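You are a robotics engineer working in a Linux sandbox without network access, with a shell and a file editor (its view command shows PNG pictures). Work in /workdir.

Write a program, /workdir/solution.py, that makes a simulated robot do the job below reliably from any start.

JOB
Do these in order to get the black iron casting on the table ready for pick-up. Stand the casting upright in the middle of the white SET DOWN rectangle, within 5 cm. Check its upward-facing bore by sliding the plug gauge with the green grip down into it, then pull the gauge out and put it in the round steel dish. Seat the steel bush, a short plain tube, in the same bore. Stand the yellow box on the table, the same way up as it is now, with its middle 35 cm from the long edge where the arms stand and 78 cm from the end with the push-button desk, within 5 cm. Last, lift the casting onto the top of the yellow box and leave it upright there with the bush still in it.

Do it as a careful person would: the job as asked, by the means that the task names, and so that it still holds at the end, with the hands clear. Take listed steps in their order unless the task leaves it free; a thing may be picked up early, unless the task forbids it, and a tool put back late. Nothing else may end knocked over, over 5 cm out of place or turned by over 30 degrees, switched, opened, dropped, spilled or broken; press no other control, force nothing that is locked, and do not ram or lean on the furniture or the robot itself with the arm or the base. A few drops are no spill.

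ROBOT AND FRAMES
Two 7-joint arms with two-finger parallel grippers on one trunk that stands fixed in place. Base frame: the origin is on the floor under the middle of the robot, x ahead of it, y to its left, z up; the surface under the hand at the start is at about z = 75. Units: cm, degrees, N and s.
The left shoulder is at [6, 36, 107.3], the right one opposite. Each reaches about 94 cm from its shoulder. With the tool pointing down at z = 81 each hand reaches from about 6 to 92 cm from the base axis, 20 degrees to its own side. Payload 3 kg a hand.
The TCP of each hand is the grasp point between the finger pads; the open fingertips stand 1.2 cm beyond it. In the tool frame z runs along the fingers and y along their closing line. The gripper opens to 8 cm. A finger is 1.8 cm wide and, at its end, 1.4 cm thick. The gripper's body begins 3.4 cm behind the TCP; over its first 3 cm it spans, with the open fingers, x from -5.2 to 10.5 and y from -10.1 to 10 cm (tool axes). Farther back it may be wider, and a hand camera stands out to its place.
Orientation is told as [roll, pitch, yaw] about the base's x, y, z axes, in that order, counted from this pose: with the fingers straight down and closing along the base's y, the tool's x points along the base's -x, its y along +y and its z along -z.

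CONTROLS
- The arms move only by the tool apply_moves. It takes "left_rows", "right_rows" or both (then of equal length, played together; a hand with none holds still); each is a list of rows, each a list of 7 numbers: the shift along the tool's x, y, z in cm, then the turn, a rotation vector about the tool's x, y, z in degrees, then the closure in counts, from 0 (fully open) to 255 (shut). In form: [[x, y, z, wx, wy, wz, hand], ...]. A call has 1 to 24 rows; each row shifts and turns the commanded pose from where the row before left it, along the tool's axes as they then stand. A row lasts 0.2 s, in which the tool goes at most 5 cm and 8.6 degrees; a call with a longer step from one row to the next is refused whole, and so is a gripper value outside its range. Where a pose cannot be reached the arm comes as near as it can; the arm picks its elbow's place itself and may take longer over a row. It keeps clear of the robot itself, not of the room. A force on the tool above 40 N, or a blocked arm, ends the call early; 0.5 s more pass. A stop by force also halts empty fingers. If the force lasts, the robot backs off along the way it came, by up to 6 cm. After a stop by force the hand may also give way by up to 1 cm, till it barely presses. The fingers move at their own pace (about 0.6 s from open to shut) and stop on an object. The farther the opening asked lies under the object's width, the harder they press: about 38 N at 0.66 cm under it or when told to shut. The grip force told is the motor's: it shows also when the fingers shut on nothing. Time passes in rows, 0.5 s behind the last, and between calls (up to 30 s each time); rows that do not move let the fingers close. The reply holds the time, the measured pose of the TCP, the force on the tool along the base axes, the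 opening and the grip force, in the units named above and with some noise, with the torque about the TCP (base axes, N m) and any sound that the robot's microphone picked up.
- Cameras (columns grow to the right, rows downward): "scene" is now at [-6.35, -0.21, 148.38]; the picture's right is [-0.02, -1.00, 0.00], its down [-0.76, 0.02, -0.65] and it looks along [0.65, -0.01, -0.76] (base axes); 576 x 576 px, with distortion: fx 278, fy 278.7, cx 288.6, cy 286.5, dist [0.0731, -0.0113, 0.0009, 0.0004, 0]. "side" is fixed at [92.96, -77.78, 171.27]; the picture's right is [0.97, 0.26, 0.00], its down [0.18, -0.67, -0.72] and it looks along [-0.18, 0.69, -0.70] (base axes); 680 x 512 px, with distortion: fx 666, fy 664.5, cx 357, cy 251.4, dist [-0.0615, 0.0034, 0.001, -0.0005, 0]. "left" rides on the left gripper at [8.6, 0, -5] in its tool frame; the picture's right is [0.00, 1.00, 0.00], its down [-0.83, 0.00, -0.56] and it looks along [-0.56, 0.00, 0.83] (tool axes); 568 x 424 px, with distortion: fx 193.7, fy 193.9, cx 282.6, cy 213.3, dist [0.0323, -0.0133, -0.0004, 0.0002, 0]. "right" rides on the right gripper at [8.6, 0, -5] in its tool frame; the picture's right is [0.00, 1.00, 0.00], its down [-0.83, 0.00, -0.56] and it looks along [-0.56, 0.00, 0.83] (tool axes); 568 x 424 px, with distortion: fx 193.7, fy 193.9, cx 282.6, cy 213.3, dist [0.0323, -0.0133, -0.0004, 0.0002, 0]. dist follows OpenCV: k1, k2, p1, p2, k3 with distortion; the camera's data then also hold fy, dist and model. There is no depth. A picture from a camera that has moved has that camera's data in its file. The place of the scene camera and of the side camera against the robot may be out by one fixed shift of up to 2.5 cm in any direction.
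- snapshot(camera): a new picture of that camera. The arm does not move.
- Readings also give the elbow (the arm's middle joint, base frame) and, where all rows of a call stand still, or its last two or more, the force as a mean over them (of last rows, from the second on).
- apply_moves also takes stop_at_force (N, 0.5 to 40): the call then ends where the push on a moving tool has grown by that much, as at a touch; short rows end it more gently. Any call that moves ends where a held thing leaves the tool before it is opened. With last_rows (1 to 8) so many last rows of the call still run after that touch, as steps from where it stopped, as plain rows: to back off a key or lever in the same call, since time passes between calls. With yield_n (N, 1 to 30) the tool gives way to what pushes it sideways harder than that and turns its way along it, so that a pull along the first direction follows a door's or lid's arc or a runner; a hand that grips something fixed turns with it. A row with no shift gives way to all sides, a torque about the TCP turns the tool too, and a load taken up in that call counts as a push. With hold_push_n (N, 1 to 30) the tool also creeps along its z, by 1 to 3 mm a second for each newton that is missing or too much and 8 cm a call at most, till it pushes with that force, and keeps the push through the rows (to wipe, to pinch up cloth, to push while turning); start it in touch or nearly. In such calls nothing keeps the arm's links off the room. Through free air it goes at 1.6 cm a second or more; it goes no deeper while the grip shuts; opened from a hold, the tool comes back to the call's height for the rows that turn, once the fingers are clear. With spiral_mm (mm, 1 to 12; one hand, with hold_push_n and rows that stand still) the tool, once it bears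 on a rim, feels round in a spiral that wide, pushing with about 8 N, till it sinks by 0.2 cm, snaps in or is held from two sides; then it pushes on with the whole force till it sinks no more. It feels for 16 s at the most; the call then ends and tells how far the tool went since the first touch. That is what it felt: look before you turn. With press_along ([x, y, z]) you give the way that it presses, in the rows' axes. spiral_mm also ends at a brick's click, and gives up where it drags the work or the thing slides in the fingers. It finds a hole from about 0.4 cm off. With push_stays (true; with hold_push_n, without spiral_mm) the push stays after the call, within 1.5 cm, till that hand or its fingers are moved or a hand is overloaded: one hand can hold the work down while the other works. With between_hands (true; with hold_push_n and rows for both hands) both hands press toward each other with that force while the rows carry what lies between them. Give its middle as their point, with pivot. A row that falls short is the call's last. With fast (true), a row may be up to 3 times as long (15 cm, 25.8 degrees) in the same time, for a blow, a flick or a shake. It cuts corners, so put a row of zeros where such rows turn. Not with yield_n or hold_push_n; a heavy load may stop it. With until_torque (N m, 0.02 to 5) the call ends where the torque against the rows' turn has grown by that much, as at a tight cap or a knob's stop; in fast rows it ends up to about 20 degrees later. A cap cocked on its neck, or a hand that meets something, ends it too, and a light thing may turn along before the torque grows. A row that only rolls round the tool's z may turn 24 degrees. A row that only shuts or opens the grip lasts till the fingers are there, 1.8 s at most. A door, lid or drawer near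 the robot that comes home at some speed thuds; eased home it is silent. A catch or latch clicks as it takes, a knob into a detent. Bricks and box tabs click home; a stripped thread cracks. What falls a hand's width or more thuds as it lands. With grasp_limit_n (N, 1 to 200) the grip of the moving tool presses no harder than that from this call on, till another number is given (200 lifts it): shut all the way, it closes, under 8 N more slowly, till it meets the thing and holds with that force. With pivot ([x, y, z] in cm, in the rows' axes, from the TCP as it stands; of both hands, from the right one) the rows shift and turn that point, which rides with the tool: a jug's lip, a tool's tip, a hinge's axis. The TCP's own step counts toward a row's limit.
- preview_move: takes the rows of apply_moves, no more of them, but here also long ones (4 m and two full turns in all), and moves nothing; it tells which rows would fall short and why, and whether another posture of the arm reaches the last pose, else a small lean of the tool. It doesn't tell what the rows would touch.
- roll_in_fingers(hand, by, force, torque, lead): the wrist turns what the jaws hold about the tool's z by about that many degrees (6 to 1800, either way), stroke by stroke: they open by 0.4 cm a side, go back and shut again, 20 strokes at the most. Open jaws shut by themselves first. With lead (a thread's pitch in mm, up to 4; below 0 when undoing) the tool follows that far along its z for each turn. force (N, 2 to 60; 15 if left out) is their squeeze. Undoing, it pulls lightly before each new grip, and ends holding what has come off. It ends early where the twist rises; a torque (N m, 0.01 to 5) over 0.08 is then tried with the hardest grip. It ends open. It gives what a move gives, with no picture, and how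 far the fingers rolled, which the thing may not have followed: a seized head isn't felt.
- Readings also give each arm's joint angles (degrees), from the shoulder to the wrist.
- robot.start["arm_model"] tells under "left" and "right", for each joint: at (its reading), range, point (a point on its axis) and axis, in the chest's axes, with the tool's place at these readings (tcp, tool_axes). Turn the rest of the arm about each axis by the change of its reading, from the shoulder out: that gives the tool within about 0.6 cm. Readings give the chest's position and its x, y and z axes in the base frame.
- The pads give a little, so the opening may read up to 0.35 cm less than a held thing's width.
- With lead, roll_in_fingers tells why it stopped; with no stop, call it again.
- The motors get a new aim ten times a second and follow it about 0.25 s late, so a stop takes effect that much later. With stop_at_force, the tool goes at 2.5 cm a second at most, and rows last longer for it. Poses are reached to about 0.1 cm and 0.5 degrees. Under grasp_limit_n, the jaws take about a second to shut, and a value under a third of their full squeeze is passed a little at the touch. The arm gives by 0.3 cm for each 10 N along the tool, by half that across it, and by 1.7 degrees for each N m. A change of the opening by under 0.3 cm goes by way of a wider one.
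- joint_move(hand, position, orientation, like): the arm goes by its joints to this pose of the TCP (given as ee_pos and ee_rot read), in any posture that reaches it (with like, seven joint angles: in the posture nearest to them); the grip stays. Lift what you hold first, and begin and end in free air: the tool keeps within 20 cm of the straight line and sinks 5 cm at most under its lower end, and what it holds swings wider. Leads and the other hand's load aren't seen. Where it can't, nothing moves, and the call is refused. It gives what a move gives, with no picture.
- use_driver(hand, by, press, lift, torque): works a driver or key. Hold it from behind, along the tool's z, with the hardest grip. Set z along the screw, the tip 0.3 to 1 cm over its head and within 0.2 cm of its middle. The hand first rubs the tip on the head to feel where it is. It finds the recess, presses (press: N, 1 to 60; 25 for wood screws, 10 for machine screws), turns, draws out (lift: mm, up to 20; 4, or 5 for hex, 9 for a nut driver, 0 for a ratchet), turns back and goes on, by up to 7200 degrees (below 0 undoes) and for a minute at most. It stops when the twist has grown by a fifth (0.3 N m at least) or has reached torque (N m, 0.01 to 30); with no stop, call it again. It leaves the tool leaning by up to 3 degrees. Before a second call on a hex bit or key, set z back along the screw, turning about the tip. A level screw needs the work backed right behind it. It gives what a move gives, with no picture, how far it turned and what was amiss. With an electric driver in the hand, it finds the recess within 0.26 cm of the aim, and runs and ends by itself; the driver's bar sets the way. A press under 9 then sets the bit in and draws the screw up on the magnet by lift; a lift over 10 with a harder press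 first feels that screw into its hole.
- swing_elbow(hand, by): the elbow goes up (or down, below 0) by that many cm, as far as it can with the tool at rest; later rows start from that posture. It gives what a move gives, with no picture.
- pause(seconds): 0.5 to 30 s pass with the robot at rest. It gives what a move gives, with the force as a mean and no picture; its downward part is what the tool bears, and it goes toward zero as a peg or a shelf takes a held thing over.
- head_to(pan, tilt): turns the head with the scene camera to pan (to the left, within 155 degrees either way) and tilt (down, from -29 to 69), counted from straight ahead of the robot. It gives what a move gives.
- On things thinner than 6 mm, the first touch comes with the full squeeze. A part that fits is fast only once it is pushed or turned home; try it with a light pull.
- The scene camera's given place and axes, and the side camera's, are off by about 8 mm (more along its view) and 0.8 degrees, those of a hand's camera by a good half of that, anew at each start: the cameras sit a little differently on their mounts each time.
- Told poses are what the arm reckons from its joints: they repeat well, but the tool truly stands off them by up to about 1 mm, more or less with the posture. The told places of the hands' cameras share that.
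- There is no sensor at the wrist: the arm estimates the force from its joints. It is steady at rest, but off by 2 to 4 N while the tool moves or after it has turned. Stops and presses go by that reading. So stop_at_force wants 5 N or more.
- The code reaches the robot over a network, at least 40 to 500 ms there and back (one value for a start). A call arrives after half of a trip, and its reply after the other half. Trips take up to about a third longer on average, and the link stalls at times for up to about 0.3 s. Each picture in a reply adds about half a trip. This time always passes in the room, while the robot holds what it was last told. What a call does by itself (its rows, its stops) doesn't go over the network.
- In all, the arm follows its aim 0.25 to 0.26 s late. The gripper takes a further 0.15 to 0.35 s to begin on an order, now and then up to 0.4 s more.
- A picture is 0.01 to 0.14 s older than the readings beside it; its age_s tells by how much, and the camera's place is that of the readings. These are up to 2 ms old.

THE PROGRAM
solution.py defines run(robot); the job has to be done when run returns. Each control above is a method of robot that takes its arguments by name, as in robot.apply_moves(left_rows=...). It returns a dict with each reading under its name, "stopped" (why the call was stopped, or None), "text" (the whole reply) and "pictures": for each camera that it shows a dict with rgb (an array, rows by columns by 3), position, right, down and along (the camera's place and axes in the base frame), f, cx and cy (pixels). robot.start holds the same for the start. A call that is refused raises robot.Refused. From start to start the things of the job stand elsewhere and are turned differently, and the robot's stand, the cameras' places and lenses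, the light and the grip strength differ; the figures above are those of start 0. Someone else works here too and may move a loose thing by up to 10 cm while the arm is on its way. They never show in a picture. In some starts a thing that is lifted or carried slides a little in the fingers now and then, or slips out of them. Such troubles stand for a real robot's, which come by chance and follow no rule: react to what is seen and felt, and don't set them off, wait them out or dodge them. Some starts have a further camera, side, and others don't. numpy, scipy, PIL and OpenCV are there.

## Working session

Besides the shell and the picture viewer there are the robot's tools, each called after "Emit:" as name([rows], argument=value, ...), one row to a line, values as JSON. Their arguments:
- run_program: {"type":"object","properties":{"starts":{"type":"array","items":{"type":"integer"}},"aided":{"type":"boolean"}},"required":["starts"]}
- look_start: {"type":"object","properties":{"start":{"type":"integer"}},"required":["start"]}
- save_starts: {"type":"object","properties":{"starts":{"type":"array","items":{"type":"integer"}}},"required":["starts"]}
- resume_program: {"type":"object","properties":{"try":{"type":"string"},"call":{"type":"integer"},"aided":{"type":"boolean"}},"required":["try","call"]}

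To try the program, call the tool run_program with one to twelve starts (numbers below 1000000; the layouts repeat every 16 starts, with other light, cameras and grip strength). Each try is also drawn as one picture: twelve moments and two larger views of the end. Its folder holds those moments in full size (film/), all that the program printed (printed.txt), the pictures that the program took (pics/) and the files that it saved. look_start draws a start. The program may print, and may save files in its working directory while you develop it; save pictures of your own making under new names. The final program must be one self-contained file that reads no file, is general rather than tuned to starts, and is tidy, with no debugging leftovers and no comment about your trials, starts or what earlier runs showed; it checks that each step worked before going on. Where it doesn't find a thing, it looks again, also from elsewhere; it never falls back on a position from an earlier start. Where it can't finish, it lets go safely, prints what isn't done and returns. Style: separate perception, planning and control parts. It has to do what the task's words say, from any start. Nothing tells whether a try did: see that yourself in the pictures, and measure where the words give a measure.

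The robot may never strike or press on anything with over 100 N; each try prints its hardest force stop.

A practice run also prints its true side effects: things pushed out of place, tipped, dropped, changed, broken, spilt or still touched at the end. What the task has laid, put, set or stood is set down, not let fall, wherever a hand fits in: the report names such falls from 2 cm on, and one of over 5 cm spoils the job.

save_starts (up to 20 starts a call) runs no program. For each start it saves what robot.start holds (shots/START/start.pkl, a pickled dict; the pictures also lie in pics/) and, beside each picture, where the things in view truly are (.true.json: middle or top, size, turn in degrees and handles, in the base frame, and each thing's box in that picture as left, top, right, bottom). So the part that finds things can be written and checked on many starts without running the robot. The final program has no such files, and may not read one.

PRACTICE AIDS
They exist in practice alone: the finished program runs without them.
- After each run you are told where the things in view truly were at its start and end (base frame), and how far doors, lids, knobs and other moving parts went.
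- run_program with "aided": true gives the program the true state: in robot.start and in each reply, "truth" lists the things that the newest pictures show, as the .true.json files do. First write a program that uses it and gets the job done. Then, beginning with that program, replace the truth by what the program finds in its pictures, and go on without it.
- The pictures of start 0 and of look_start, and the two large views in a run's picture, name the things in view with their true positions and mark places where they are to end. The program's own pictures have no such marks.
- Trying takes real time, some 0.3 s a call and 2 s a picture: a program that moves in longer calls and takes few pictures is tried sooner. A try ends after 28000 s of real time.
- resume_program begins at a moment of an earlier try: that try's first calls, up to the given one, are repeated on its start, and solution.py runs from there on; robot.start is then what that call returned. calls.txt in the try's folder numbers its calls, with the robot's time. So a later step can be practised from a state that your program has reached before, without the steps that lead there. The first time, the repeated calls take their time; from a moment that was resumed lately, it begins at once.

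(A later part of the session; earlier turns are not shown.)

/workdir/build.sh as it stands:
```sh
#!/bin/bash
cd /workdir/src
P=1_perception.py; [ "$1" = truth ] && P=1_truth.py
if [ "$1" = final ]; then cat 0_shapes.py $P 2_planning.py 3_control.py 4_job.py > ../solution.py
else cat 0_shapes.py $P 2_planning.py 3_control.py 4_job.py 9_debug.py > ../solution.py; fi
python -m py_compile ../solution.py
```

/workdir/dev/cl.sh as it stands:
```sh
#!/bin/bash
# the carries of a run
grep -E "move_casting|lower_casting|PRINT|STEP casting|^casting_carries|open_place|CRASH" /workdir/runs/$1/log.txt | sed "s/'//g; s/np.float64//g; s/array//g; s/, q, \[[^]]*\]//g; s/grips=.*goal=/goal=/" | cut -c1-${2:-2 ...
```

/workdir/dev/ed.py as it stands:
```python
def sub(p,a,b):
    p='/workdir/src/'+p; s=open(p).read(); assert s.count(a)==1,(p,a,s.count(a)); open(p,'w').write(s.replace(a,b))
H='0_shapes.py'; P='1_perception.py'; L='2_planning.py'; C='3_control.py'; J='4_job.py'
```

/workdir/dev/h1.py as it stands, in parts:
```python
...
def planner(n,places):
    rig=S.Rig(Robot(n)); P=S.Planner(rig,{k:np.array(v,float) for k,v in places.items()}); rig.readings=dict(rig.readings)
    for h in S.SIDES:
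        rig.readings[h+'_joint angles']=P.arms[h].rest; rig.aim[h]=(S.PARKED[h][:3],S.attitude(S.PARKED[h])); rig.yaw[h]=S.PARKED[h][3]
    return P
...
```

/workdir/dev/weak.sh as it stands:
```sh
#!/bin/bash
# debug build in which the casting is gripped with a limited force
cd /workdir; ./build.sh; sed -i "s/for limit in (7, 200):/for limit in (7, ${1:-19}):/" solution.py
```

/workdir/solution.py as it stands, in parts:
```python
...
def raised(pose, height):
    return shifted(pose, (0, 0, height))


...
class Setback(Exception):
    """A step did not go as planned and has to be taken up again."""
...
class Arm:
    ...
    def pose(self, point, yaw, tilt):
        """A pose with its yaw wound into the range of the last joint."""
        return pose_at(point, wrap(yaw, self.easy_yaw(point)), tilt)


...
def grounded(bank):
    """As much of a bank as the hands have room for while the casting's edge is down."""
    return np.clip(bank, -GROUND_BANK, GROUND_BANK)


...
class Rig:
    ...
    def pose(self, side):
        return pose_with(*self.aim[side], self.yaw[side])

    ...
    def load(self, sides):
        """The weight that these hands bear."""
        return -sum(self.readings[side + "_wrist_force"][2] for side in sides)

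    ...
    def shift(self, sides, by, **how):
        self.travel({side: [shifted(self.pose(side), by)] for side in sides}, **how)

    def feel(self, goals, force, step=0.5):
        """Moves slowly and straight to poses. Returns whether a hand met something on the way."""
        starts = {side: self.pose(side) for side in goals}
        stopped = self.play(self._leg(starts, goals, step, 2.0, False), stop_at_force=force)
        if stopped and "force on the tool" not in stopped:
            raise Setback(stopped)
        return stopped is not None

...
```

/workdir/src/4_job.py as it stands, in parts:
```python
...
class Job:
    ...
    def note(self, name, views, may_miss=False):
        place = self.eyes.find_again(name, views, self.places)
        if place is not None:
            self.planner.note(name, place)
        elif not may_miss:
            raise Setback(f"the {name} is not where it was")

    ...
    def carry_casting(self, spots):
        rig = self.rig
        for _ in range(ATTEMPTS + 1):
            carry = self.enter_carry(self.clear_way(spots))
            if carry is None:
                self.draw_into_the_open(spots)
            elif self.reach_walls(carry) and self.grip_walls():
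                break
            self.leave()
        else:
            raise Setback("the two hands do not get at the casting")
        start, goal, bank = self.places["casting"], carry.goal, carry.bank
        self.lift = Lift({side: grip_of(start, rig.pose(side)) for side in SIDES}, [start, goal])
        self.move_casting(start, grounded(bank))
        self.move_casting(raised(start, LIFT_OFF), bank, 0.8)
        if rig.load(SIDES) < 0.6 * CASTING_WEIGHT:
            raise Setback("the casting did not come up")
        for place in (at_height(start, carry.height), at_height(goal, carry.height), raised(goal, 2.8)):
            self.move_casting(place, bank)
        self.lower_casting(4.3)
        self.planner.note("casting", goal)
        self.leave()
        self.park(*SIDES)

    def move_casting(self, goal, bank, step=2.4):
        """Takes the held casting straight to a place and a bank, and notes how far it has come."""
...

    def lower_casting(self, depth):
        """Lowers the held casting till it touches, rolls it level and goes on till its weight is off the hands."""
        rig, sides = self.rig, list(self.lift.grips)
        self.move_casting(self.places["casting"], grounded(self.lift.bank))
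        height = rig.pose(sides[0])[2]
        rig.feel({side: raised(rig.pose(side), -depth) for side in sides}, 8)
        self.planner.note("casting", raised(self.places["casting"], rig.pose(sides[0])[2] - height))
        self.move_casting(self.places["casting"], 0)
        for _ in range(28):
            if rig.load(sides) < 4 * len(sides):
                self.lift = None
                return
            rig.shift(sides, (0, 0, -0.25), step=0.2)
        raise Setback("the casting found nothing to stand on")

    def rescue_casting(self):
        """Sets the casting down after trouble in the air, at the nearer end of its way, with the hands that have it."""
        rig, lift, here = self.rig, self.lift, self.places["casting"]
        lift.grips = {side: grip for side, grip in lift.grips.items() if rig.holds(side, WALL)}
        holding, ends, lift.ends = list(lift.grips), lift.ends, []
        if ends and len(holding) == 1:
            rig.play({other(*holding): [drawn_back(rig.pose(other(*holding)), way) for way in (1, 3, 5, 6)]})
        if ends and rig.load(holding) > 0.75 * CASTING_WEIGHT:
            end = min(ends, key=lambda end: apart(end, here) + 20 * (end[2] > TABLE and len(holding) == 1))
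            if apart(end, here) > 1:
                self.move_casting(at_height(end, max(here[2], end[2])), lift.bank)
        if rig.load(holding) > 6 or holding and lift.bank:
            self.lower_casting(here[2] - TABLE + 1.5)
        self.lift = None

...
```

```bash
cd /workdir; grep -E "^   t(21[0-9]|45[1-9]|46[0-3]) " runs/046_start105/log.txt | sed "s/'//g; s/np.float64//g; s/array//g; s/, q, \[[^]]*\]//g" | cut -c1-300; grep -h " feel (.l.*(.r" runs/034*/log.txt | grep "force on" | sed "s/'//g; s/, q, \[[^]]*\]//g" | cut -c1-170
```

```text
   t210 move_casting (l, [57.37, 23.44, 88.87], [240.0, 35.0, 22.0], F, [-2, 0, -17], w, 1.6, 20) (r, [50.6, 23.63, 81.83], [420.0, 22.0, -22.0], F, [0, 0, -16], w, 1.91, 20) 
   t212 feel (l, [57.4, 23.53, 86.52], [240.0, 35.0, 22.0], F, [1, -3, -15], w, 1.6, 20) (r, [50.59, 23.75, 79.54], [420.0, 22.0, -22.0], F, [2, 0, -14], w, 1.91, 20) stopped in row 7 (left hand): the force on the tool changed by as much as was asked; the commanded pose now lies on the rows line, as
   t214 move_casting (l, [60.62, 21.57, 83.87], [240.0, 35.0, 0.0], F, [1, -3, -11], w, 1.6, 20) (r, [51.94, 22.79, 79.56], [420.0, 22.0, 0.0], F, [-4, -1, -13], w, 1.91, 20) 
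   t215 travel (l, [60.62, 21.58, 83.87], [240.0, 35.0, 0.0], F, [-1, -4, -4], w, 1.6, 20) (r, [51.94, 22.81, 79.56], [420.0, 22.0, 0.0], F, [-3, 1, -11], w, 1.91, 20) 
   t216 travel (l, [60.62, 21.58, 83.87], [240.0, 35.0, 0.0], F, [-3, -4, 1], w, 1.6, 20) (r, [51.94, 22.81, 79.56], [420.0, 22.0, 0.0], F, [-5, 0, -7], w, 1.91, 20) 
   t219 set_opening (l, [60.6, 21.57, 83.87], [240.0, 35.0, 0.0], F, [-2, -2, 0], w, 3.29, 0) (r, [51.92, 22.74, 79.56], [420.0, 22.0, 0.0], F, [3, 0, 1], w, 3.29, 0) 
   t452 move_casting (l, [56.16, -12.52, 110.6], [270.0, 35.0, 22.0], F, [-2, 2, -17], w, 1.64, 20) (r, [50.14, -15.87, 103.37], [449.0, 22.0, -22.0], F, [-1, -3, -17], w, 1.91, 21) 
   t454 feel (l, [56.14, -12.52, 109.46], [270.0, 35.0, 22.0], F, [1, 1, -22], w, 1.62, 20) (r, [50.17, -15.84, 102.13], [449.0, 22.0, -22.0], F, [3, 3, -16], w, 1.91, 20) stopped in row 4 (left hand): the force on the tool changed by as much as was asked; the commanded pose now lies on the rows lin
   t455 move_casting (l, [59.51, -12.26, 107.65], [270.0, 36.0, 5.0], F, [-7, 7, -12], w, 1.31, 9) (r, [51.22, -15.74, 103.12], [449.0, 22.0, -4.0], F, [0, 2, -3], w, 0.94, 0) stopped in row 7 (right hand): the force on the tool passed its limit at 40 N (the readings are from after the stop); the co
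   t457 rescue_casting (r, [50.86, -18.15, 108.24], [449.0, 22.0, -4.0], F, [1, 2, -2], w, 0.0, 14) 
   t458 feel (l, [59.21, -12.61, 107.36], [270.0, 36.0, 5.0], F, [1, 2, 1], w, 0.0, 16) stopped in row 2 (left hand): the force on the tool changed by as much as was asked; the commanded pose now lies on the rows line, as far along as the tool got
   t459 move_casting (l, [59.74, -12.9, 107.07], [270.0, 35.0, 0.0], F, [-5, -6, 11], w, 0.0, 16) 
   t462 set_opening (l, [59.73, -12.93, 107.06], [270.0, 35.0, 0.0], F, [-1, 1, -1], w, 3.29, 0) (r, [50.88, -18.12, 108.22], [449.0, 22.0, -4.0], F, [3, 1, -1], w, 3.29, 0) 
   t108 feel (l, [62.68, 22.55, 83.5], [-61.0, 20.0], F, [-1, -1, -11], w, 1.58, 27) (r, [58.46, 13.5, 79.41], [121.0, 28.0], F, [0, 2, -18], w, 1.91, 27) stopped in row 
   t361 feel (l, [65.26, -16.13, 105.15], [-91.0, 42.0], F, [0, -1, -16], w, 1.58, 27) (r, [56.98, -21.23, 100.94], [88.0, 22.0], F, [-1, 2, -15], w, 1.91, 27) stopped in
   t177 feel (l, [65.15, 25.78, 83.69], [271.0, 20.0], F, [-2, -2, -19], w, 1.61, 26) (r, [57.05, 20.69, 79.48], [449.0, 22.0], F, [1, 3, -12], w, 1.9, 27) stopped in row
   t902 feel (l, [63.26, -10.76, 105.14], [271.0, 28.0], F, [1, -2, -15], w, 1.61, 27) (r, [55.14, -16.01, 100.84], [450.0, 22.0], F, [-1, 1, -14], w, 1.9, 27) stopped in
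   t126 feel (l, [65.3, 15.96, 83.69], [269.0, 42.0], F, [-1, -1, -16], w, 1.62, 23) (r, [57.3, 10.32, 79.56], [451.0, 28.0], F, [3, 2, -15], w, 1.91, 23) stopped in row 
   t437 feel (l, [65.02, -21.09, 105.13], [269.0, 42.0], F, [1, 0, -13], w, 1.6, 23) (r, [56.89, -26.76, 101.03], [450.0, 22.0], F, [3, 1, -16], w, 1.9, 22) stopped in ro
   t97 feel (l, [59.89, 13.15, 79.33], [269.0, 28.0], F, [-3, -4, -14], w, 1.9, 33) (r, [51.75, 8.53, 83.47], [91.0, 28.0], F, [0, 2, -13], w, 1.6, 33) stopped in row 8 (
   t334 feel (l, [59.67, -23.5, 100.89], [269.0, 28.0], F, [0, -2, -16], w, 1.9, 30) (r, [51.49, -28.19, 105.01], [89.0, 20.0], F, [0, 2, -15], w, 1.6, 33) stopped in row
   t195 feel (l, [68.01, 22.41, 83.71], [298.0, 20.0], F, [1, -1, -17], w, 1.6, 30) (r, [63.83, 13.17, 80.06], [482.0, 28.0], F, [0, 3, -13], w, 1.94, 24) stopped in row 
   t427 feel (l, [66.41, -13.91, 105.11], [298.0, 28.0], F, [1, -5, -16], w, 1.6, 29) (r, [62.13, -23.02, 101.4], [481.0, 28.0], F, [1, 3, -15], w, 1.96, 30) stopped in r
   t150 feel (l, [64.92, 23.5, 79.23], [270.0, 28.0], F, [2, -1, -15], w, 1.9, 40) (r, [56.8, 18.0, 83.35], [90.0, 20.0], F, [-1, 3, -12], w, 1.6, 40) stopped in row 8 (r
   t990 feel (l, [62.55, -11.14, 100.98], [298.0, 28.0], F, [4, -1, -14], w, 1.9, 36) (r, [57.95, -19.83, 105.19], [118.0, 28.0], F, [1, 2, -17], w, 1.6, 40) stopped in r
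   t93 feel (l, [65.21, 20.61, 83.82], [270.0, 20.0], F, [0, 2, -18], w, 1.6, 31) (r, [57.09, 15.54, 79.54], [450.0, 22.0], F, [2, 2, -13], w, 1.9, 28) stopped in row 6 (
   t323 feel (l, [65.0, -16.18, 105.1], [270.0, 28.0], F, [3, -3, -14], w, 1.61, 30) (r, [56.78, -21.1, 100.93], [449.0, 28.0], F, [0, -1, -14], w, 1.9, 31) stopped in ro
```

```bash
cd /workdir/dev; python - <<'EOF'
from ed import *
sub(J,'''            self.move_casting(place, bank)
        self.lower_casting(4.3)
''','''            self.move_casting(place, bank)
        if bank:
            self.move_casting(raised(goal, 1.0), grounded(bank), 0.8)
        self.lower_casting(4.3)
''')
s=open('/workdir/src/4_job.py').read()
a=s.index('    def lower_casting(self, depth):'); b=s.index('    def rescue_casting(self):')
s=s[:a]+'''    def lower_casting(self, depth):
        """Lowers the held casting till its weight is off the hands. Banked, it lands on an edge and then rolls level."""
        rig, sides = self.rig, list(self.lift.grips)
        self.move_casting(self.places["casting"], grounded(self.lift.bank))
        height = rig.pose(sides[0])[2]
        rig.feel({side: raised(rig.pose(side), -depth) for side in sides}, 8)
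        self.unload(sides)
        self.planner.note("casting", raised(self.places["casting"], rig.pose(sides[0])[2] - height))
        self.move_casting(self.places["casting"], 0)
        self.unload(sides)
        self.lift = None

    def unload(self, sides):
        for _ in range(28):
            if self.rig.load(sides) < 4 * len(sides):
                return
            self.rig.shift(sides, (0, 0, -0.25), step=0.2)
        raise Setback("the casting found nothing to stand on")

'''+s[b:]
s=s.replace('''        """Lowers the held casting till its weight is off the hands. Banked, it lands on an edge and then rolls level."""''','''        """Lowers the held casting till its weight is off the hands. If banked, it then rolls level on its edge."""''')
open('/workdir/src/4_job.py','w').write(s)
EOF
cd ..; dev/weak.sh 19; grep -n "for limit in" solution.py
```

```text
1377:        for limit in (7, 19):
```

Emit:
run_program(starts=[105,3,10,13], aided=true)

```text
start 105: the program ran to its end; ended at 533 s after 304 calls; force stops 0; side effects: none; picture: runs/047_start105/film.png
truly, at the start (base frame, cm): iron casting middle [36.9, -3.8, 79.9], turned 178.0 degrees; fixture table set-down area top [56.0, 22.0, 75.0], turned 180.0 degrees; plug gauge middle [45.7, 19.5, 80.2], turned -179.0 degrees; bore top [40.4, -3.5, 76.2], turned 178.0 degrees; steel parts dish middle [38.4, 41.8, 77.1], turned -133.0 degrees; steel bush middle [54.3, -3.5, 77.6], turned -121.0 degrees; yellow box middle [68.0, -19.1, 85.8], turned 0.0 degrees; fixture table top [78.0, 8.0, 75.0], turned 180.0 degrees
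truly, at the end (base frame, cm): iron casting middle [55.4, -14.3, 101.5], turned -91.0 degrees; fixture table set-down area top [56.0, 22.0, 75.0], turned 180.0 degrees; plug gauge middle [38.6, 41.9, 81.6], turned -75.0 degrees; bore top [55.1, -10.7, 97.8], turned -91.0 degrees; steel parts dish middle [38.4, 41.8, 77.1], turned -133.0 degrees; steel bush middle [54.9, -10.7, 100.4], turned -17.0 degrees; yellow box middle [54.6, -14.6, 85.8], turned -1.0 degrees; fixture table top [78.0, 8.0, 75.0], turned 180.0 degrees; outer green start button middle [52.5, 53.7, 81.8], slid to -0.0 (shut 0.0, open 0.4); blue reset button middle [58.5, 53.7, 81.8], slid to -0.0 (shut 0.0, open 0.4); red emergency stop middle [65.5, 53.7, 83.6], slid to 0.0 (shut 0.0, open 0.8)
truly, parts that move: outer green start button slides from 0 (shut) to 4 (open) mm: -0 at the start, -0 to -0 on the way, -0 at the end; blue reset button slides from 0 (shut) to 4 (open) mm: -0 at the start, -0 to -0 on the way, -0 at the end; red emergency stop slides from 0 (shut) to 8 (open) mm: 0 at the start, 0 to 0 on the way, 0 at the end; power switch turns from 0 (shut) to 90 (open) degrees: 90 at the start, 90 to 90 on the way, 90 at the end; pressure knob turns from 0 (shut) to 240 (open) degrees: 150 at the start, 150 to 150 on the way, 150 at the end
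  aside gauge [45.72 19.51 75.    0.  ] [array([30.13, 28.51, 75.  ,  0.  ])]
  SLID plug gauge [ 0.13  0.15 -0.03] 2
The job is done.

start 3: the program ran to its end; ended at 1179 s after 622 calls; force stops 1, the hardest at 40 N; side effects: none; picture: runs/047_start3/film.png
truly, at the start (base frame, cm): iron casting middle [50.4, -27.7, 79.9], turned 81.0 degrees; fixture table set-down area top [61.0, 17.0, 75.0], turned -180.0 degrees; plug gauge middle [46.6, 7.5, 80.2], turned 87.0 degrees; bore top [50.3, -31.2, 76.2], turned 81.0 degrees; steel parts dish middle [32.7, 10.7, 77.1], turned -153.0 degrees; steel bush middle [58.8, 2.7, 77.6], turned 114.0 degrees; yellow box middle [73.0, -28.4, 85.8], turned 0.0 degrees; fixture table top [83.0, 3.0, 75.0], turned -180.0 degrees
truly, at the end (base frame, cm): iron casting middle [61.1, -20.7, 101.5], turned 86.0 degrees; fixture table set-down area top [61.0, 17.0, 75.0], turned -180.0 degrees; plug gauge middle [32.9, 10.8, 81.6], turned 176.0 degrees; bore top [61.2, -24.2, 97.8], turned 86.0 degrees; steel parts dish middle [32.7, 10.7, 77.1], turned -153.0 degrees; steel bush middle [61.1, -24.2, 100.4], turned -164.0 degrees; yellow box middle [59.7, -19.5, 85.8], turned 1.0 degrees; fixture table top [83.0, 3.0, 75.0], turned -180.0 degrees; outer green start button middle [57.5, 48.7, 81.8], slid to -0.0 (shut 0.0, open 0.4); blue reset button middle [63.5, 48.7, 81.8], slid to -0.0 (shut 0.0, open 0.4); red emergency stop middle [70.5, 48.7, 83.6], slid to 0.0 (shut 0.0, open 0.8)
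truly, parts that move: outer green start button slides from 0 (shut) to 4 (open) mm: -0 at the start, -0 to -0 on the way, -0 at the end; blue reset button slides from 0 (shut) to 4 (open) mm: -0 at the start, -0 to -0 on the way, -0 at the end; red emergency stop slides from 0 (shut) to 8 (open) mm: 0 at the start, 0 to 0 on the way, 0 at the end; power switch turns from 0 (shut) to 90 (open) degrees: 90 at the start, 90 to 90 on the way, 90 at the end; pressure knob turns from 0 (shut) to 240 (open) degrees: 150 at the start, 150 to 150 on the way, 150 at the end; inner green start button slides from 0 (shut) to 4 (open) mm: -0 at the start, -0 to -0 on the way, -0 at the end
  aside box [ 73.01 -28.34  75.     0.45] [array([ 77.01, -34.34,  75.  ,   0.45])]
  aside gauge [46.6   7.51 75.    0.  ] [array([46.6 , -5.49, 75.  ,  0.  ])]
  NOREACH casting_to_area
  NOREACH casting_to_area
  NOREACH casting_to_area
  NOREACH casting_to_area
  NOREACH casting_to_area
  NOREACH casting_to_area
  STOP t408 casting_to_area
Setback: stopped in row 7 (right hand): the force on the tool passed its limit at 40 N (the readings are from after the stop); th
  POSTURE t413 casting_to_area right [  -5  -58   43  180  106   38 -143] [  40  -41   -5  173  115    1 -173]
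  aside gauge [46.75 -5.37 75.    0.  ] [array([64.75, -5.37, 75.  ,  0.  ])]
  aside bush [58.82  2.8  75.    0.  ] [array([46.82, 23.59, 75.  ,  0.  ])]
  STOP t758 seat_bush
Setback: stopped in row 7 (left hand): the held thing left the tool; the commanded pose is now the measured one
  SLID steel bush [0.02 0.02 0.09] 180
  POSTURE t1067 casting_to_box left [  19   29   -7  109   46   45 -110] [   7   29    7  110   38   41 -106]
  POSTURE t1085 casting_to_box left [ -19   39   40  122   51    0 -137] [ -24   42   42  125   23   -2 -113]
  STOP t1099 casting_to_box
Setback: stopped in row 5 (left hand): the held thing left the tool; the commanded pose is now the measured one
The job is done.

start 10: the program ran to its end; ended at 775 s after 427 calls; force stops 0; side effects: none; picture: runs/047_start10/film.png
truly, at the start (base frame, cm): iron casting middle [46.0, -18.0, 79.9], turned 29.0 degrees; fixture table set-down area top [61.0, 22.0, 75.0], turned -180.0 degrees; plug gauge middle [50.7, 7.9, 80.2], turned 46.0 degrees; bore top [43.1, -20.1, 76.2], turned 29.0 degrees; steel parts dish middle [40.1, 26.6, 77.1], turned 42.0 degrees; steel bush middle [61.0, -9.2, 77.6], turned 58.0 degrees; yellow box middle [69.4, -35.1, 85.8], turned 88.0 degrees; fixture table top [83.0, 8.0, 75.0], turned -180.0 degrees
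truly, at the end (base frame, cm): iron casting middle [57.5, -13.6, 101.5], turned 58.0 degrees; fixture table set-down area top [61.0, 22.0, 75.0], turned -180.0 degrees; plug gauge middle [40.4, 26.7, 81.6], turned -60.0 degrees; bore top [56.0, -16.8, 97.8], turned 58.0 degrees; steel parts dish middle [40.1, 26.6, 77.1], turned 42.0 degrees; steel bush middle [55.9, -16.7, 100.4], turned -49.0 degrees; yellow box middle [60.0, -14.7, 85.8], turned 88.0 degrees; fixture table top [83.0, 8.0, 75.0], turned -180.0 degrees; outer green start button middle [57.5, 53.7, 81.8], slid to -0.0 (shut 0.0, open 0.4); blue reset button middle [63.5, 53.7, 81.8], slid to -0.0 (shut 0.0, open 0.4)
truly, parts that move: outer green start button slides from 0 (shut) to 4 (open) mm: -0 at the start, -0 to -0 on the way, -0 at the end; blue reset button slides from 0 (shut) to 4 (open) mm: -0 at the start, -0 to -0 on the way, -0 at the end; red emergency stop slides from 0 (shut) to 8 (open) mm: 0 at the start, 0 to 0 on the way, 0 at the end; marking punch slides from 0 (shut) to 52 (open) mm: 0 at the start, 0 to 0 on the way, 0 at the end; power switch turns from 0 (shut) to 90 (open) degrees: 90 at the start, 90 to 90 on the way, 90 at the end; pressure knob turns from 0 (shut) to 240 (open) degrees: 150 at the start, 150 to 150 on the way, 150 at the end; inner green start button slides from 0 (shut) to 4 (open) mm: -0 at the start, -0 to -0 on the way, -0 at the end
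  aside box [ 69.26 -35.24  75.    88.18] [array([ 73.26, -35.24,  75.  ,  88.18])]
  aside gauge [50.63  7.94 75.    0.  ] [array([43.7 , 11.94, 75.  ,  0.  ])]
  aside bush [60.95 -9.2  75.    0.  ] [array([ 64.95, -16.12,  75.  ,   0.  ])]
  STOP t301 casting_to_area
Setback: stopped in row 19 (left hand): the held thing left the tool; the commanded pose is now the measured one
The job is done.

start 13: the program ran to its end; ended at 2779 s after 1558 calls; force stops 9, the hardest at 40 N; side effects: none; picture: runs/047_start13/film.png
truly, at the start (base frame, cm): iron casting middle [34.4, -5.4, 79.9], turned -75.0 degrees; fixture table set-down area top [61.0, 27.0, 75.0], turned 180.0 degrees; plug gauge middle [46.1, 13.7, 80.2], turned 92.0 degrees; bore top [33.1, -2.1, 76.2], turned -75.0 degrees; steel parts dish middle [36.5, 30.7, 77.1], turned 38.0 degrees; steel bush middle [53.8, -0.8, 77.6], turned 43.0 degrees; yellow box middle [74.2, -24.7, 85.8], turned -92.0 degrees; fixture table top [83.0, 13.0, 75.0], turned 180.0 degrees
truly, at the end (base frame, cm): iron casting middle [36.0, -1.1, 79.9], turned -122.0 degrees; fixture table set-down area top [61.0, 27.0, 75.0], turned 180.0 degrees; plug gauge middle [61.6, 5.0, 80.2], turned 91.0 degrees; bore top [37.5, 2.0, 76.2], turned -122.0 degrees; steel parts dish middle [36.5, 30.7, 77.1], turned 38.0 degrees; steel bush middle [49.9, -7.7, 77.6], turned -15.0 degrees; yellow box middle [74.2, -24.7, 85.8], turned -92.0 degrees; fixture table top [83.0, 13.0, 75.0], turned 180.0 degrees
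truly, parts that move: outer green start button slides from 0 (shut) to 4 (open) mm: -0 at the start, -0 to -0 on the way, -0 at the end; blue reset button slides from 0 (shut) to 4 (open) mm: -0 at the start, -0 to -0 on the way, -0 at the end; red emergency stop slides from 0 (shut) to 8 (open) mm: 0 at the start, 0 to 0 on the way, 0 at the end
 stop); th
  STOP t1105 casting_to_area
Setback: stopped in row 5 (right hand): the force on the tool passed its limit at 40 N (the readings are from after the stop); th
  STOP t1214 casting_to_area
Setback: stopped in row 1 (left hand): the held thing left the tool; the commanded pose is now the measured one
  STOP t1323 casting_to_area
Setback: stopped in row 2 (right hand): the held thing left the tool; the commanded pose is now the measured one
  STOP t1436 casting_to_area
Setback: stopped in row 1 (left hand): the held thing left the tool; the commanded pose is now the measured one
  STOP t1546 casting_to_area
Setback: stopped in row 7 (left hand): the force on the tool passed its limit at 40 N (the readings are from after the stop); the
  STOP t1659 casting_to_area
Setback: stopped in row 6 (left hand): the force on the tool passed its limit at 40 N (the readings are from after the stop); the
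  STOP t1773 casting_to_area
Setback: stopped in row 7 (right hand): the held thing left the tool; the commanded pose is now the measured one
  STOP t1886 casting_to_area
Setback: stopped in row 1 (left hand): the held thing left the tool; the commanded pose is now the measured one
  STOP t1998 casting_to_area
Setback: stopped in row 3 (right hand): the held thing left the tool; the commanded pose is now the measured one
Setback: the casting did not come up
  STOP t2107 casting_to_area
Setback: stopped in row 1 (right hand): the held thing left the tool; the commanded pose is now the measured one
Setback: a hand has lost its grip on the casting
  STOP t2221 casting_to_area
  STOP t2333 casting_to_area
Setback: stopped in row 1 (left hand): the held thing left the tool; the commanded pose is now the measured one
  STOP t2441 casting_to_area
Setback: stopped in row 2 (right hand): the held thing left the tool; the commanded pose is now the measured one
  STOP t2551 casting_to_area
Setback: stopped in row 7 (left hand): the held thing left the tool; the commanded pose is now the measured one
  STOP t2659 casting_to_area
Setback: stopped in row 3 (right hand): the held thing left the tool; the commanded pose is now the measured one
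  STOP t2765 casting_to_area
Setback: stopped in row 2 (left hand): the force on the tool passed its limit at 40 N (the readings are from after the stop); the
Not done: standing the casting in the rectangle; checking the bore; putting the gauge in the dish; seating the bush; standing the box in its place; lifting the casting onto the box
```

```bash
cd /workdir; dev/cl.sh 047_start13 200 | sed -n 2,16p; echo ....; dev/cl.sh 047_start13 200 | tail -8 | head -6; echo; dev/cl.sh 047_start3 200 | grep -v "NOREACH\|aside\|SLID" | tail -n +4; echo; dev/cl.sh 047_start10 200 | grep -v "aside" | sed -n 5,12p
```

```text
casting_carries [] -> (24, Carry(cost=(9.299107030198368), goal=([ 60.87,  30.43,  75.  , 270.  ]), height=(88.5), bank=0, blockers=[])) (3.6s)
casting_carries [] -> (12, Carry(cost=(26.33545194514659), goal=([ 60.87,  30.43,  75.  , 270.  ]), height=(78.5), bank=0, blockers=[gauge, bush])) (7.3s)
PRINT   aside gauge [46.23 13.77 75.    0.  ] [([61.82,  4.77, 75.  ,  0.  ])]
PRINT   aside bush [53.77 -0.87 75.    0.  ] [([49.77, -7.79, 75.  ,  0.  ])]
casting_carries [] -> (12, Carry(cost=(14.335451945146591), goal=([ 60.87,  30.43,  75.  , 270.  ]), height=(78.5), bank=0, blockers=[])) (4.9s)
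   t230 move_casting (l, [38.05, -2.62, 86.94], [286.0, 42.0, 0.0], F, [-1, -1, -1], w, 0.0, 14) (r, [31.04, -7.96, 82.76], [467.0, 28.0, 0.0], F, [0, 0, -2], w, 0.42, 0) stopped in row 7 (right hand)
PRINT   STOP t230 casting_to_area
PRINT Setback: stopped in row 7 (right hand): the held thing left the tool; the commanded pose is now the measured one
STEP casting_to_area
casting_carries [] -> (12, Carry(cost=(14.342609203642759), goal=([ 60.87,  30.43,  75.  , 270.  ]), height=(78.5), bank=0, blockers=[])) (5.2s)
   t337 move_casting (l, [37.43, -2.44, 87.01], [288.0, 42.0, 0.0], F, [-4, 2, -5], w, 1.59, 16) (r, [30.63, -7.99, 82.35], [469.0, 28.0, 0.0], F, [3, 2, -12], w, 1.9, 15) 
PRINT Setback: the casting did not come up
PRINT   STOP t338 casting_to_area
PRINT Setback: stopped in row 1 (left hand): the held thing left the tool; the commanded pose is now the measured one
STEP casting_to_area
....
PRINT Setback: stopped in row 3 (right hand): the held thing left the tool; the commanded pose is now the measured one
STEP casting_to_area
casting_carries [] -> (14, Carry(cost=(13.409186544618244), goal=([ 60.87,  30.43,  75.  , 270.  ]), height=(78.5), bank=0, blockers=[])) (3.7s)
   t2764 move_casting (l, [40.28, -1.91, 86.33], [238.0, 28.0, 0.0], F, [-1, -1, -15], w, 1.6, 15) (r, [31.59, -0.4, 82.23], [418.0, 22.0, 0.0], F, [-2, 0, -15], w, 1.9, 15) 
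   t2765 move_casting (l, [40.19, -1.78, 86.51], [238.0, 28.0, -0.0], F, [-1, 0, 2], w, 0.42, 0) (r, [31.71, -0.34, 82.57], [418.0, 22.0, -0.0], F, [0, -1, 0], w, 0.21, 0) stopped in row 2 (left hand)
PRINT   STOP t2765 casting_to_area

casting_carries [] -> (14, Carry(cost=(16.148042152081505), goal=([59.47, 11.87, 75.  , 90.  ]), height=(88.5), bank=-38, blockers=[gauge])) (4.0s)
casting_carries [] -> (2, Carry(cost=(10.18386905864336), goal=([59.47, 11.87, 75.  , 90.  ]), height=(88.5), bank=-38, blockers=[])) (3.2s)
casting_carries [] -> (32, Carry(cost=(12.976331028321011), goal=([59.47, 11.87, 75.  , 90.  ]), height=(88.5), bank=-38, blockers=[])) (5.8s)
open_place [] -> [ 50.32 -21.23  75.    80.84] (6.2s)
casting_carries [] -> (28, Carry(cost=(12.022987038081208), goal=([ 61.17,  12.51,  75.  , 120.  ]), height=(88.5), bank=-38, blockers=[])) (7.6s)
   t405 move_casting (l, [52.36, -17.35, 82.19], [261.0, 22.0, 22.0], F, [2, 0, -2], w, 1.92, 16) (r, [42.94, -18.92, 83.19], [81.0, 35.0, -22.0], F, [4, -3, 1], w, 1.61, 16) 
   t408 move_casting (l, [50.24, -17.16, 87.54], [261.0, 22.0, 38.0], F, [1, -1, -2], w, 3.47, 0) (r, [40.81, -18.47, 85.57], [81.0, 35.0, -36.0], F, [-10, 1, -2], w, 0.87, 3) stopped in row 7 (right 
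PRINT   STOP t408 casting_to_area
PRINT Setback: stopped in row 7 (right hand): the force on the tool passed its limit at 40 N (the readings are from after the stop); th
PRINT   POSTURE t413 casting_to_area right [  -5  -58   43  180  106   38 -143] [  40  -41   -5  173  115    1 -173]
STEP casting_to_area
casting_carries [] -> (14, Carry(cost=(20.9125661379405), goal=([59.47, 11.87, 75.  , 90.  ]), height=(78.5), bank=-38, blockers=[gauge, bush])) (7.1s)
casting_carries [] -> (2, Carry(cost=(8.982762853767513), goal=([59.47, 11.87, 75.  , 90.  ]), height=(78.5), bank=-38, blockers=[])) (5.7s)
   t614 move_casting (l, [48.85, -18.27, 82.19], [253.0, 28.0, 22.0], F, [2, -2, -2], w, 1.92, 16) (r, [39.36, -18.58, 83.16], [73.0, 28.0, -22.0], F, [2, -3, 2], w, 1.61, 16) 
   t616 move_casting (l, [46.65, -17.62, 87.15], [253.0, 28.0, 38.0], F, [1, -2, -16], w, 1.92, 17) (r, [37.27, -17.91, 85.63], [73.0, 28.0, -38.0], F, [4, 0, -18], w, 1.61, 16) 
   t622 move_casting (l, [58.53, 16.53, 87.07], [270.0, 28.0, 38.0], F, [-4, -3, -18], w, 1.92, 16) (r, [49.71, 13.55, 85.49], [90.0, 28.0, -38.0], F, [5, 1, -15], w, 1.61, 16) 
   t623 move_casting (l, [58.46, 16.57, 86.36], [270.0, 28.0, 38.0], F, [-3, -2, -19], w, 1.92, 16) (r, [49.64, 13.57, 84.77], [90.0, 28.0, -38.0], F, [5, 2, -13], w, 1.61, 16) 
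   t624 move_casting (l, [60.72, 16.55, 83.15], [270.0, 28.0, 22.0], F, [-4, -2, -14], w, 1.89, 16) (r, [51.86, 13.52, 83.95], [90.0, 28.0, -22.0], F, [5, 1, -16], w, 1.61, 16) 
   t630 move_casting (l, [62.79, 16.55, 80.27], [270.0, 28.0, 0.0], F, [-7, -1, 5], w, 1.89, 15) (r, [54.78, 13.5, 84.38], [90.0, 28.0, 0.0], F, [2, -2, -3], w, 1.61, 15) 
PRINT   STOP t758 seat_bush
PRINT Setback: stopped in row 7 (left hand): the held thing left the tool; the commanded pose is now the measured one
STEP casting_to_box
casting_carries [] -> (0, []) (2.9s)
casting_carries [] -> (0, []) (2.9s)
casting_carries [] -> (0, []) (2.8s)
casting_carries [] -> (0, []) (3.0s)
casting_carries [] -> (8, Carry(cost=(11.441853747788514), goal=([ 61.47, -23.01,  96.6 ,  91.46]), height=(100.1), bank=-38, blockers=[])) (3.3s)
open_place [] -> [64.11 11.98 75.   90.27] (13.0s)
casting_carries [] -> (8, Carry(cost=(12.186484697283529), goal=([ 61.47, -23.01,  96.6 ,  91.46]), height=(100.1), bank=-38, blockers=[])) (3.7s)
PRINT   POSTURE t1067 casting_to_box left [  19   29   -7  109   46   45 -110] [   7   29    7  110   38   41 -106]
PRINT   POSTURE t1085 casting_to_box left [ -19   39   40  122   51    0 -137] [ -24   42   42  125   23   -2 -113]
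   t1085 move_casting (l, [65.38, 16.62, 82.17], [271.0, 28.0, 22.0], F, [4, -1, -3], w, 1.92, 16) (r, [56.47, 13.39, 83.11], [91.0, 20.0, -22.0], F, [5, 4, 2], w, 1.61, 17) 
   t1087 move_casting (l, [63.03, 16.5, 86.63], [271.0, 28.0, 38.0], F, [0, -2, -20], w, 1.89, 16) (r, [54.33, 13.2, 84.79], [91.0, 20.0, -38.0], F, [5, 1, -12], w, 1.61, 16) 
   t1091 move_casting (l, [62.88, 16.55, 108.61], [271.0, 28.0, 38.0], F, [-4, -2, -18], w, 1.92, 16) (r, [54.3, 13.23, 106.72], [91.0, 20.0, -38.0], F, [6, 1, -15], w, 1.64, 16) 
   t1096 move_casting (l, [60.4, -18.36, 108.61], [272.0, 28.0, 38.0], F, [1, 0, -19], w, 1.92, 16) (r, [51.57, -21.68, 107.08], [91.0, 20.0, -38.0], F, [4, -1, -12], w, 1.64, 14) 
   t1097 move_casting (l, [60.42, -18.33, 107.87], [272.0, 28.0, 38.0], F, [-1, -1, -19], w, 1.92, 16) (r, [51.59, -21.68, 106.35], [91.0, 20.0, -38.0], F, [4, 1, -11], w, 1.64, 14) 
   t1099 move_casting (l, [62.78, -18.24, 105.96], [272.0, 28.0, 23.0], F, [2, -1, 0], w, 0.56, 0) (r, [53.81, -21.69, 106.67], [91.0, 21.0, -21.0], F, [-4, -2, -6], w, 2.05, 15) stopped in row 5 (lef
PRINT   STOP t1099 casting_to_box
PRINT Setback: stopped in row 5 (left hand): the held thing left the tool; the commanded pose is now the measured one
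   t1105 move_casting (r, [56.81, -21.69, 106.57], [91.0, 20.0, 0.0], F, [-13, -5, 8], w, 1.8, 16) 
PRINT The job is done.

casting_carries [] -> (12, Carry(cost=(15.584811267699319), goal=([61.37, 18.54, 75.  , 90.  ]), height=(78.5), bank=0, blockers=[])) (7.3s)
   t296 move_casting (l, [48.9, -20.99, 82.58], [208.0, 22.0, 0.0], F, [0, -3, -15], w, 1.91, 20) (r, [42.2, -15.35, 86.97], [29.0, 28.0, 0.0], F, [1, 2, -15], w, 1.6, 21) 
   t301 move_casting (l, [60.75, 9.82, 83.36], [251.0, 22.0, 0.0], F, [1, 3, 0], w, 0.49, 0) (r, [51.53, 9.38, 86.72], [72.0, 28.0, 0.0], F, [3, 0, 0], w, 0.66, 0) stopped in row 19 (left hand): the h
PRINT   STOP t301 casting_to_area
PRINT Setback: stopped in row 19 (left hand): the held thing left the tool; the commanded pose is now the measured one
STEP casting_to_area
casting_carries [] -> (31, Carry(cost=(11.081770371576674), goal=([61.37, 18.54, 75.  , 90.  ]), height=(78.5), bank=0, blockers=[])) (5.0s)
   t409 move_casting (l, [59.81, 7.16, 82.72], [236.0, 28.0, 0.0], F, [-1, -4, -16], w, 1.91, 21) (r, [51.28, 9.06, 86.91], [57.0, 35.0, 0.0], F, [1, 3, -19], w, 1.6, 22) 
```

```bash
cd /workdir; dev/cl.sh 047_start105 170 | grep move_casting | tail -4; ./build.sh; grep -n "for limit in" solution.py
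```

```text
   t457 move_casting (l, [52.76, -12.2, 112.2], [269.0, 35.0, 38.0], F, [3, 1, -18], w, 1.62, 20) (r, [48.81, -15.73, 103.69], [448.0, 22.0, -38.0], F, [-2, 1, -19], w, 1
   t458 move_casting (l, [52.8, -12.15, 111.54], [269.0, 35.0, 38.0], F, [3, 4, -17], w, 1.64, 20) (r, [48.8, -15.67, 103.08], [448.0, 22.0, -38.0], F, [-2, -1, -15], w, 
   t460 move_casting (l, [55.93, -12.18, 108.77], [269.0, 35.0, 22.0], F, [2, 1, -19], w, 1.6, 20) (r, [49.86, -15.68, 101.69], [449.0, 22.0, -22.0], F, [1, 1, -18], w, 1
   t465 move_casting (l, [59.65, -12.25, 105.87], [269.0, 35.0, 0.0], F, [-2, -2, 3], w, 1.6, 20) (r, [51.43, -15.74, 101.4], [449.0, 22.0, 0.0], F, [-3, -2, -5], w, 1.91
1377:        for limit in (7, 200):
```

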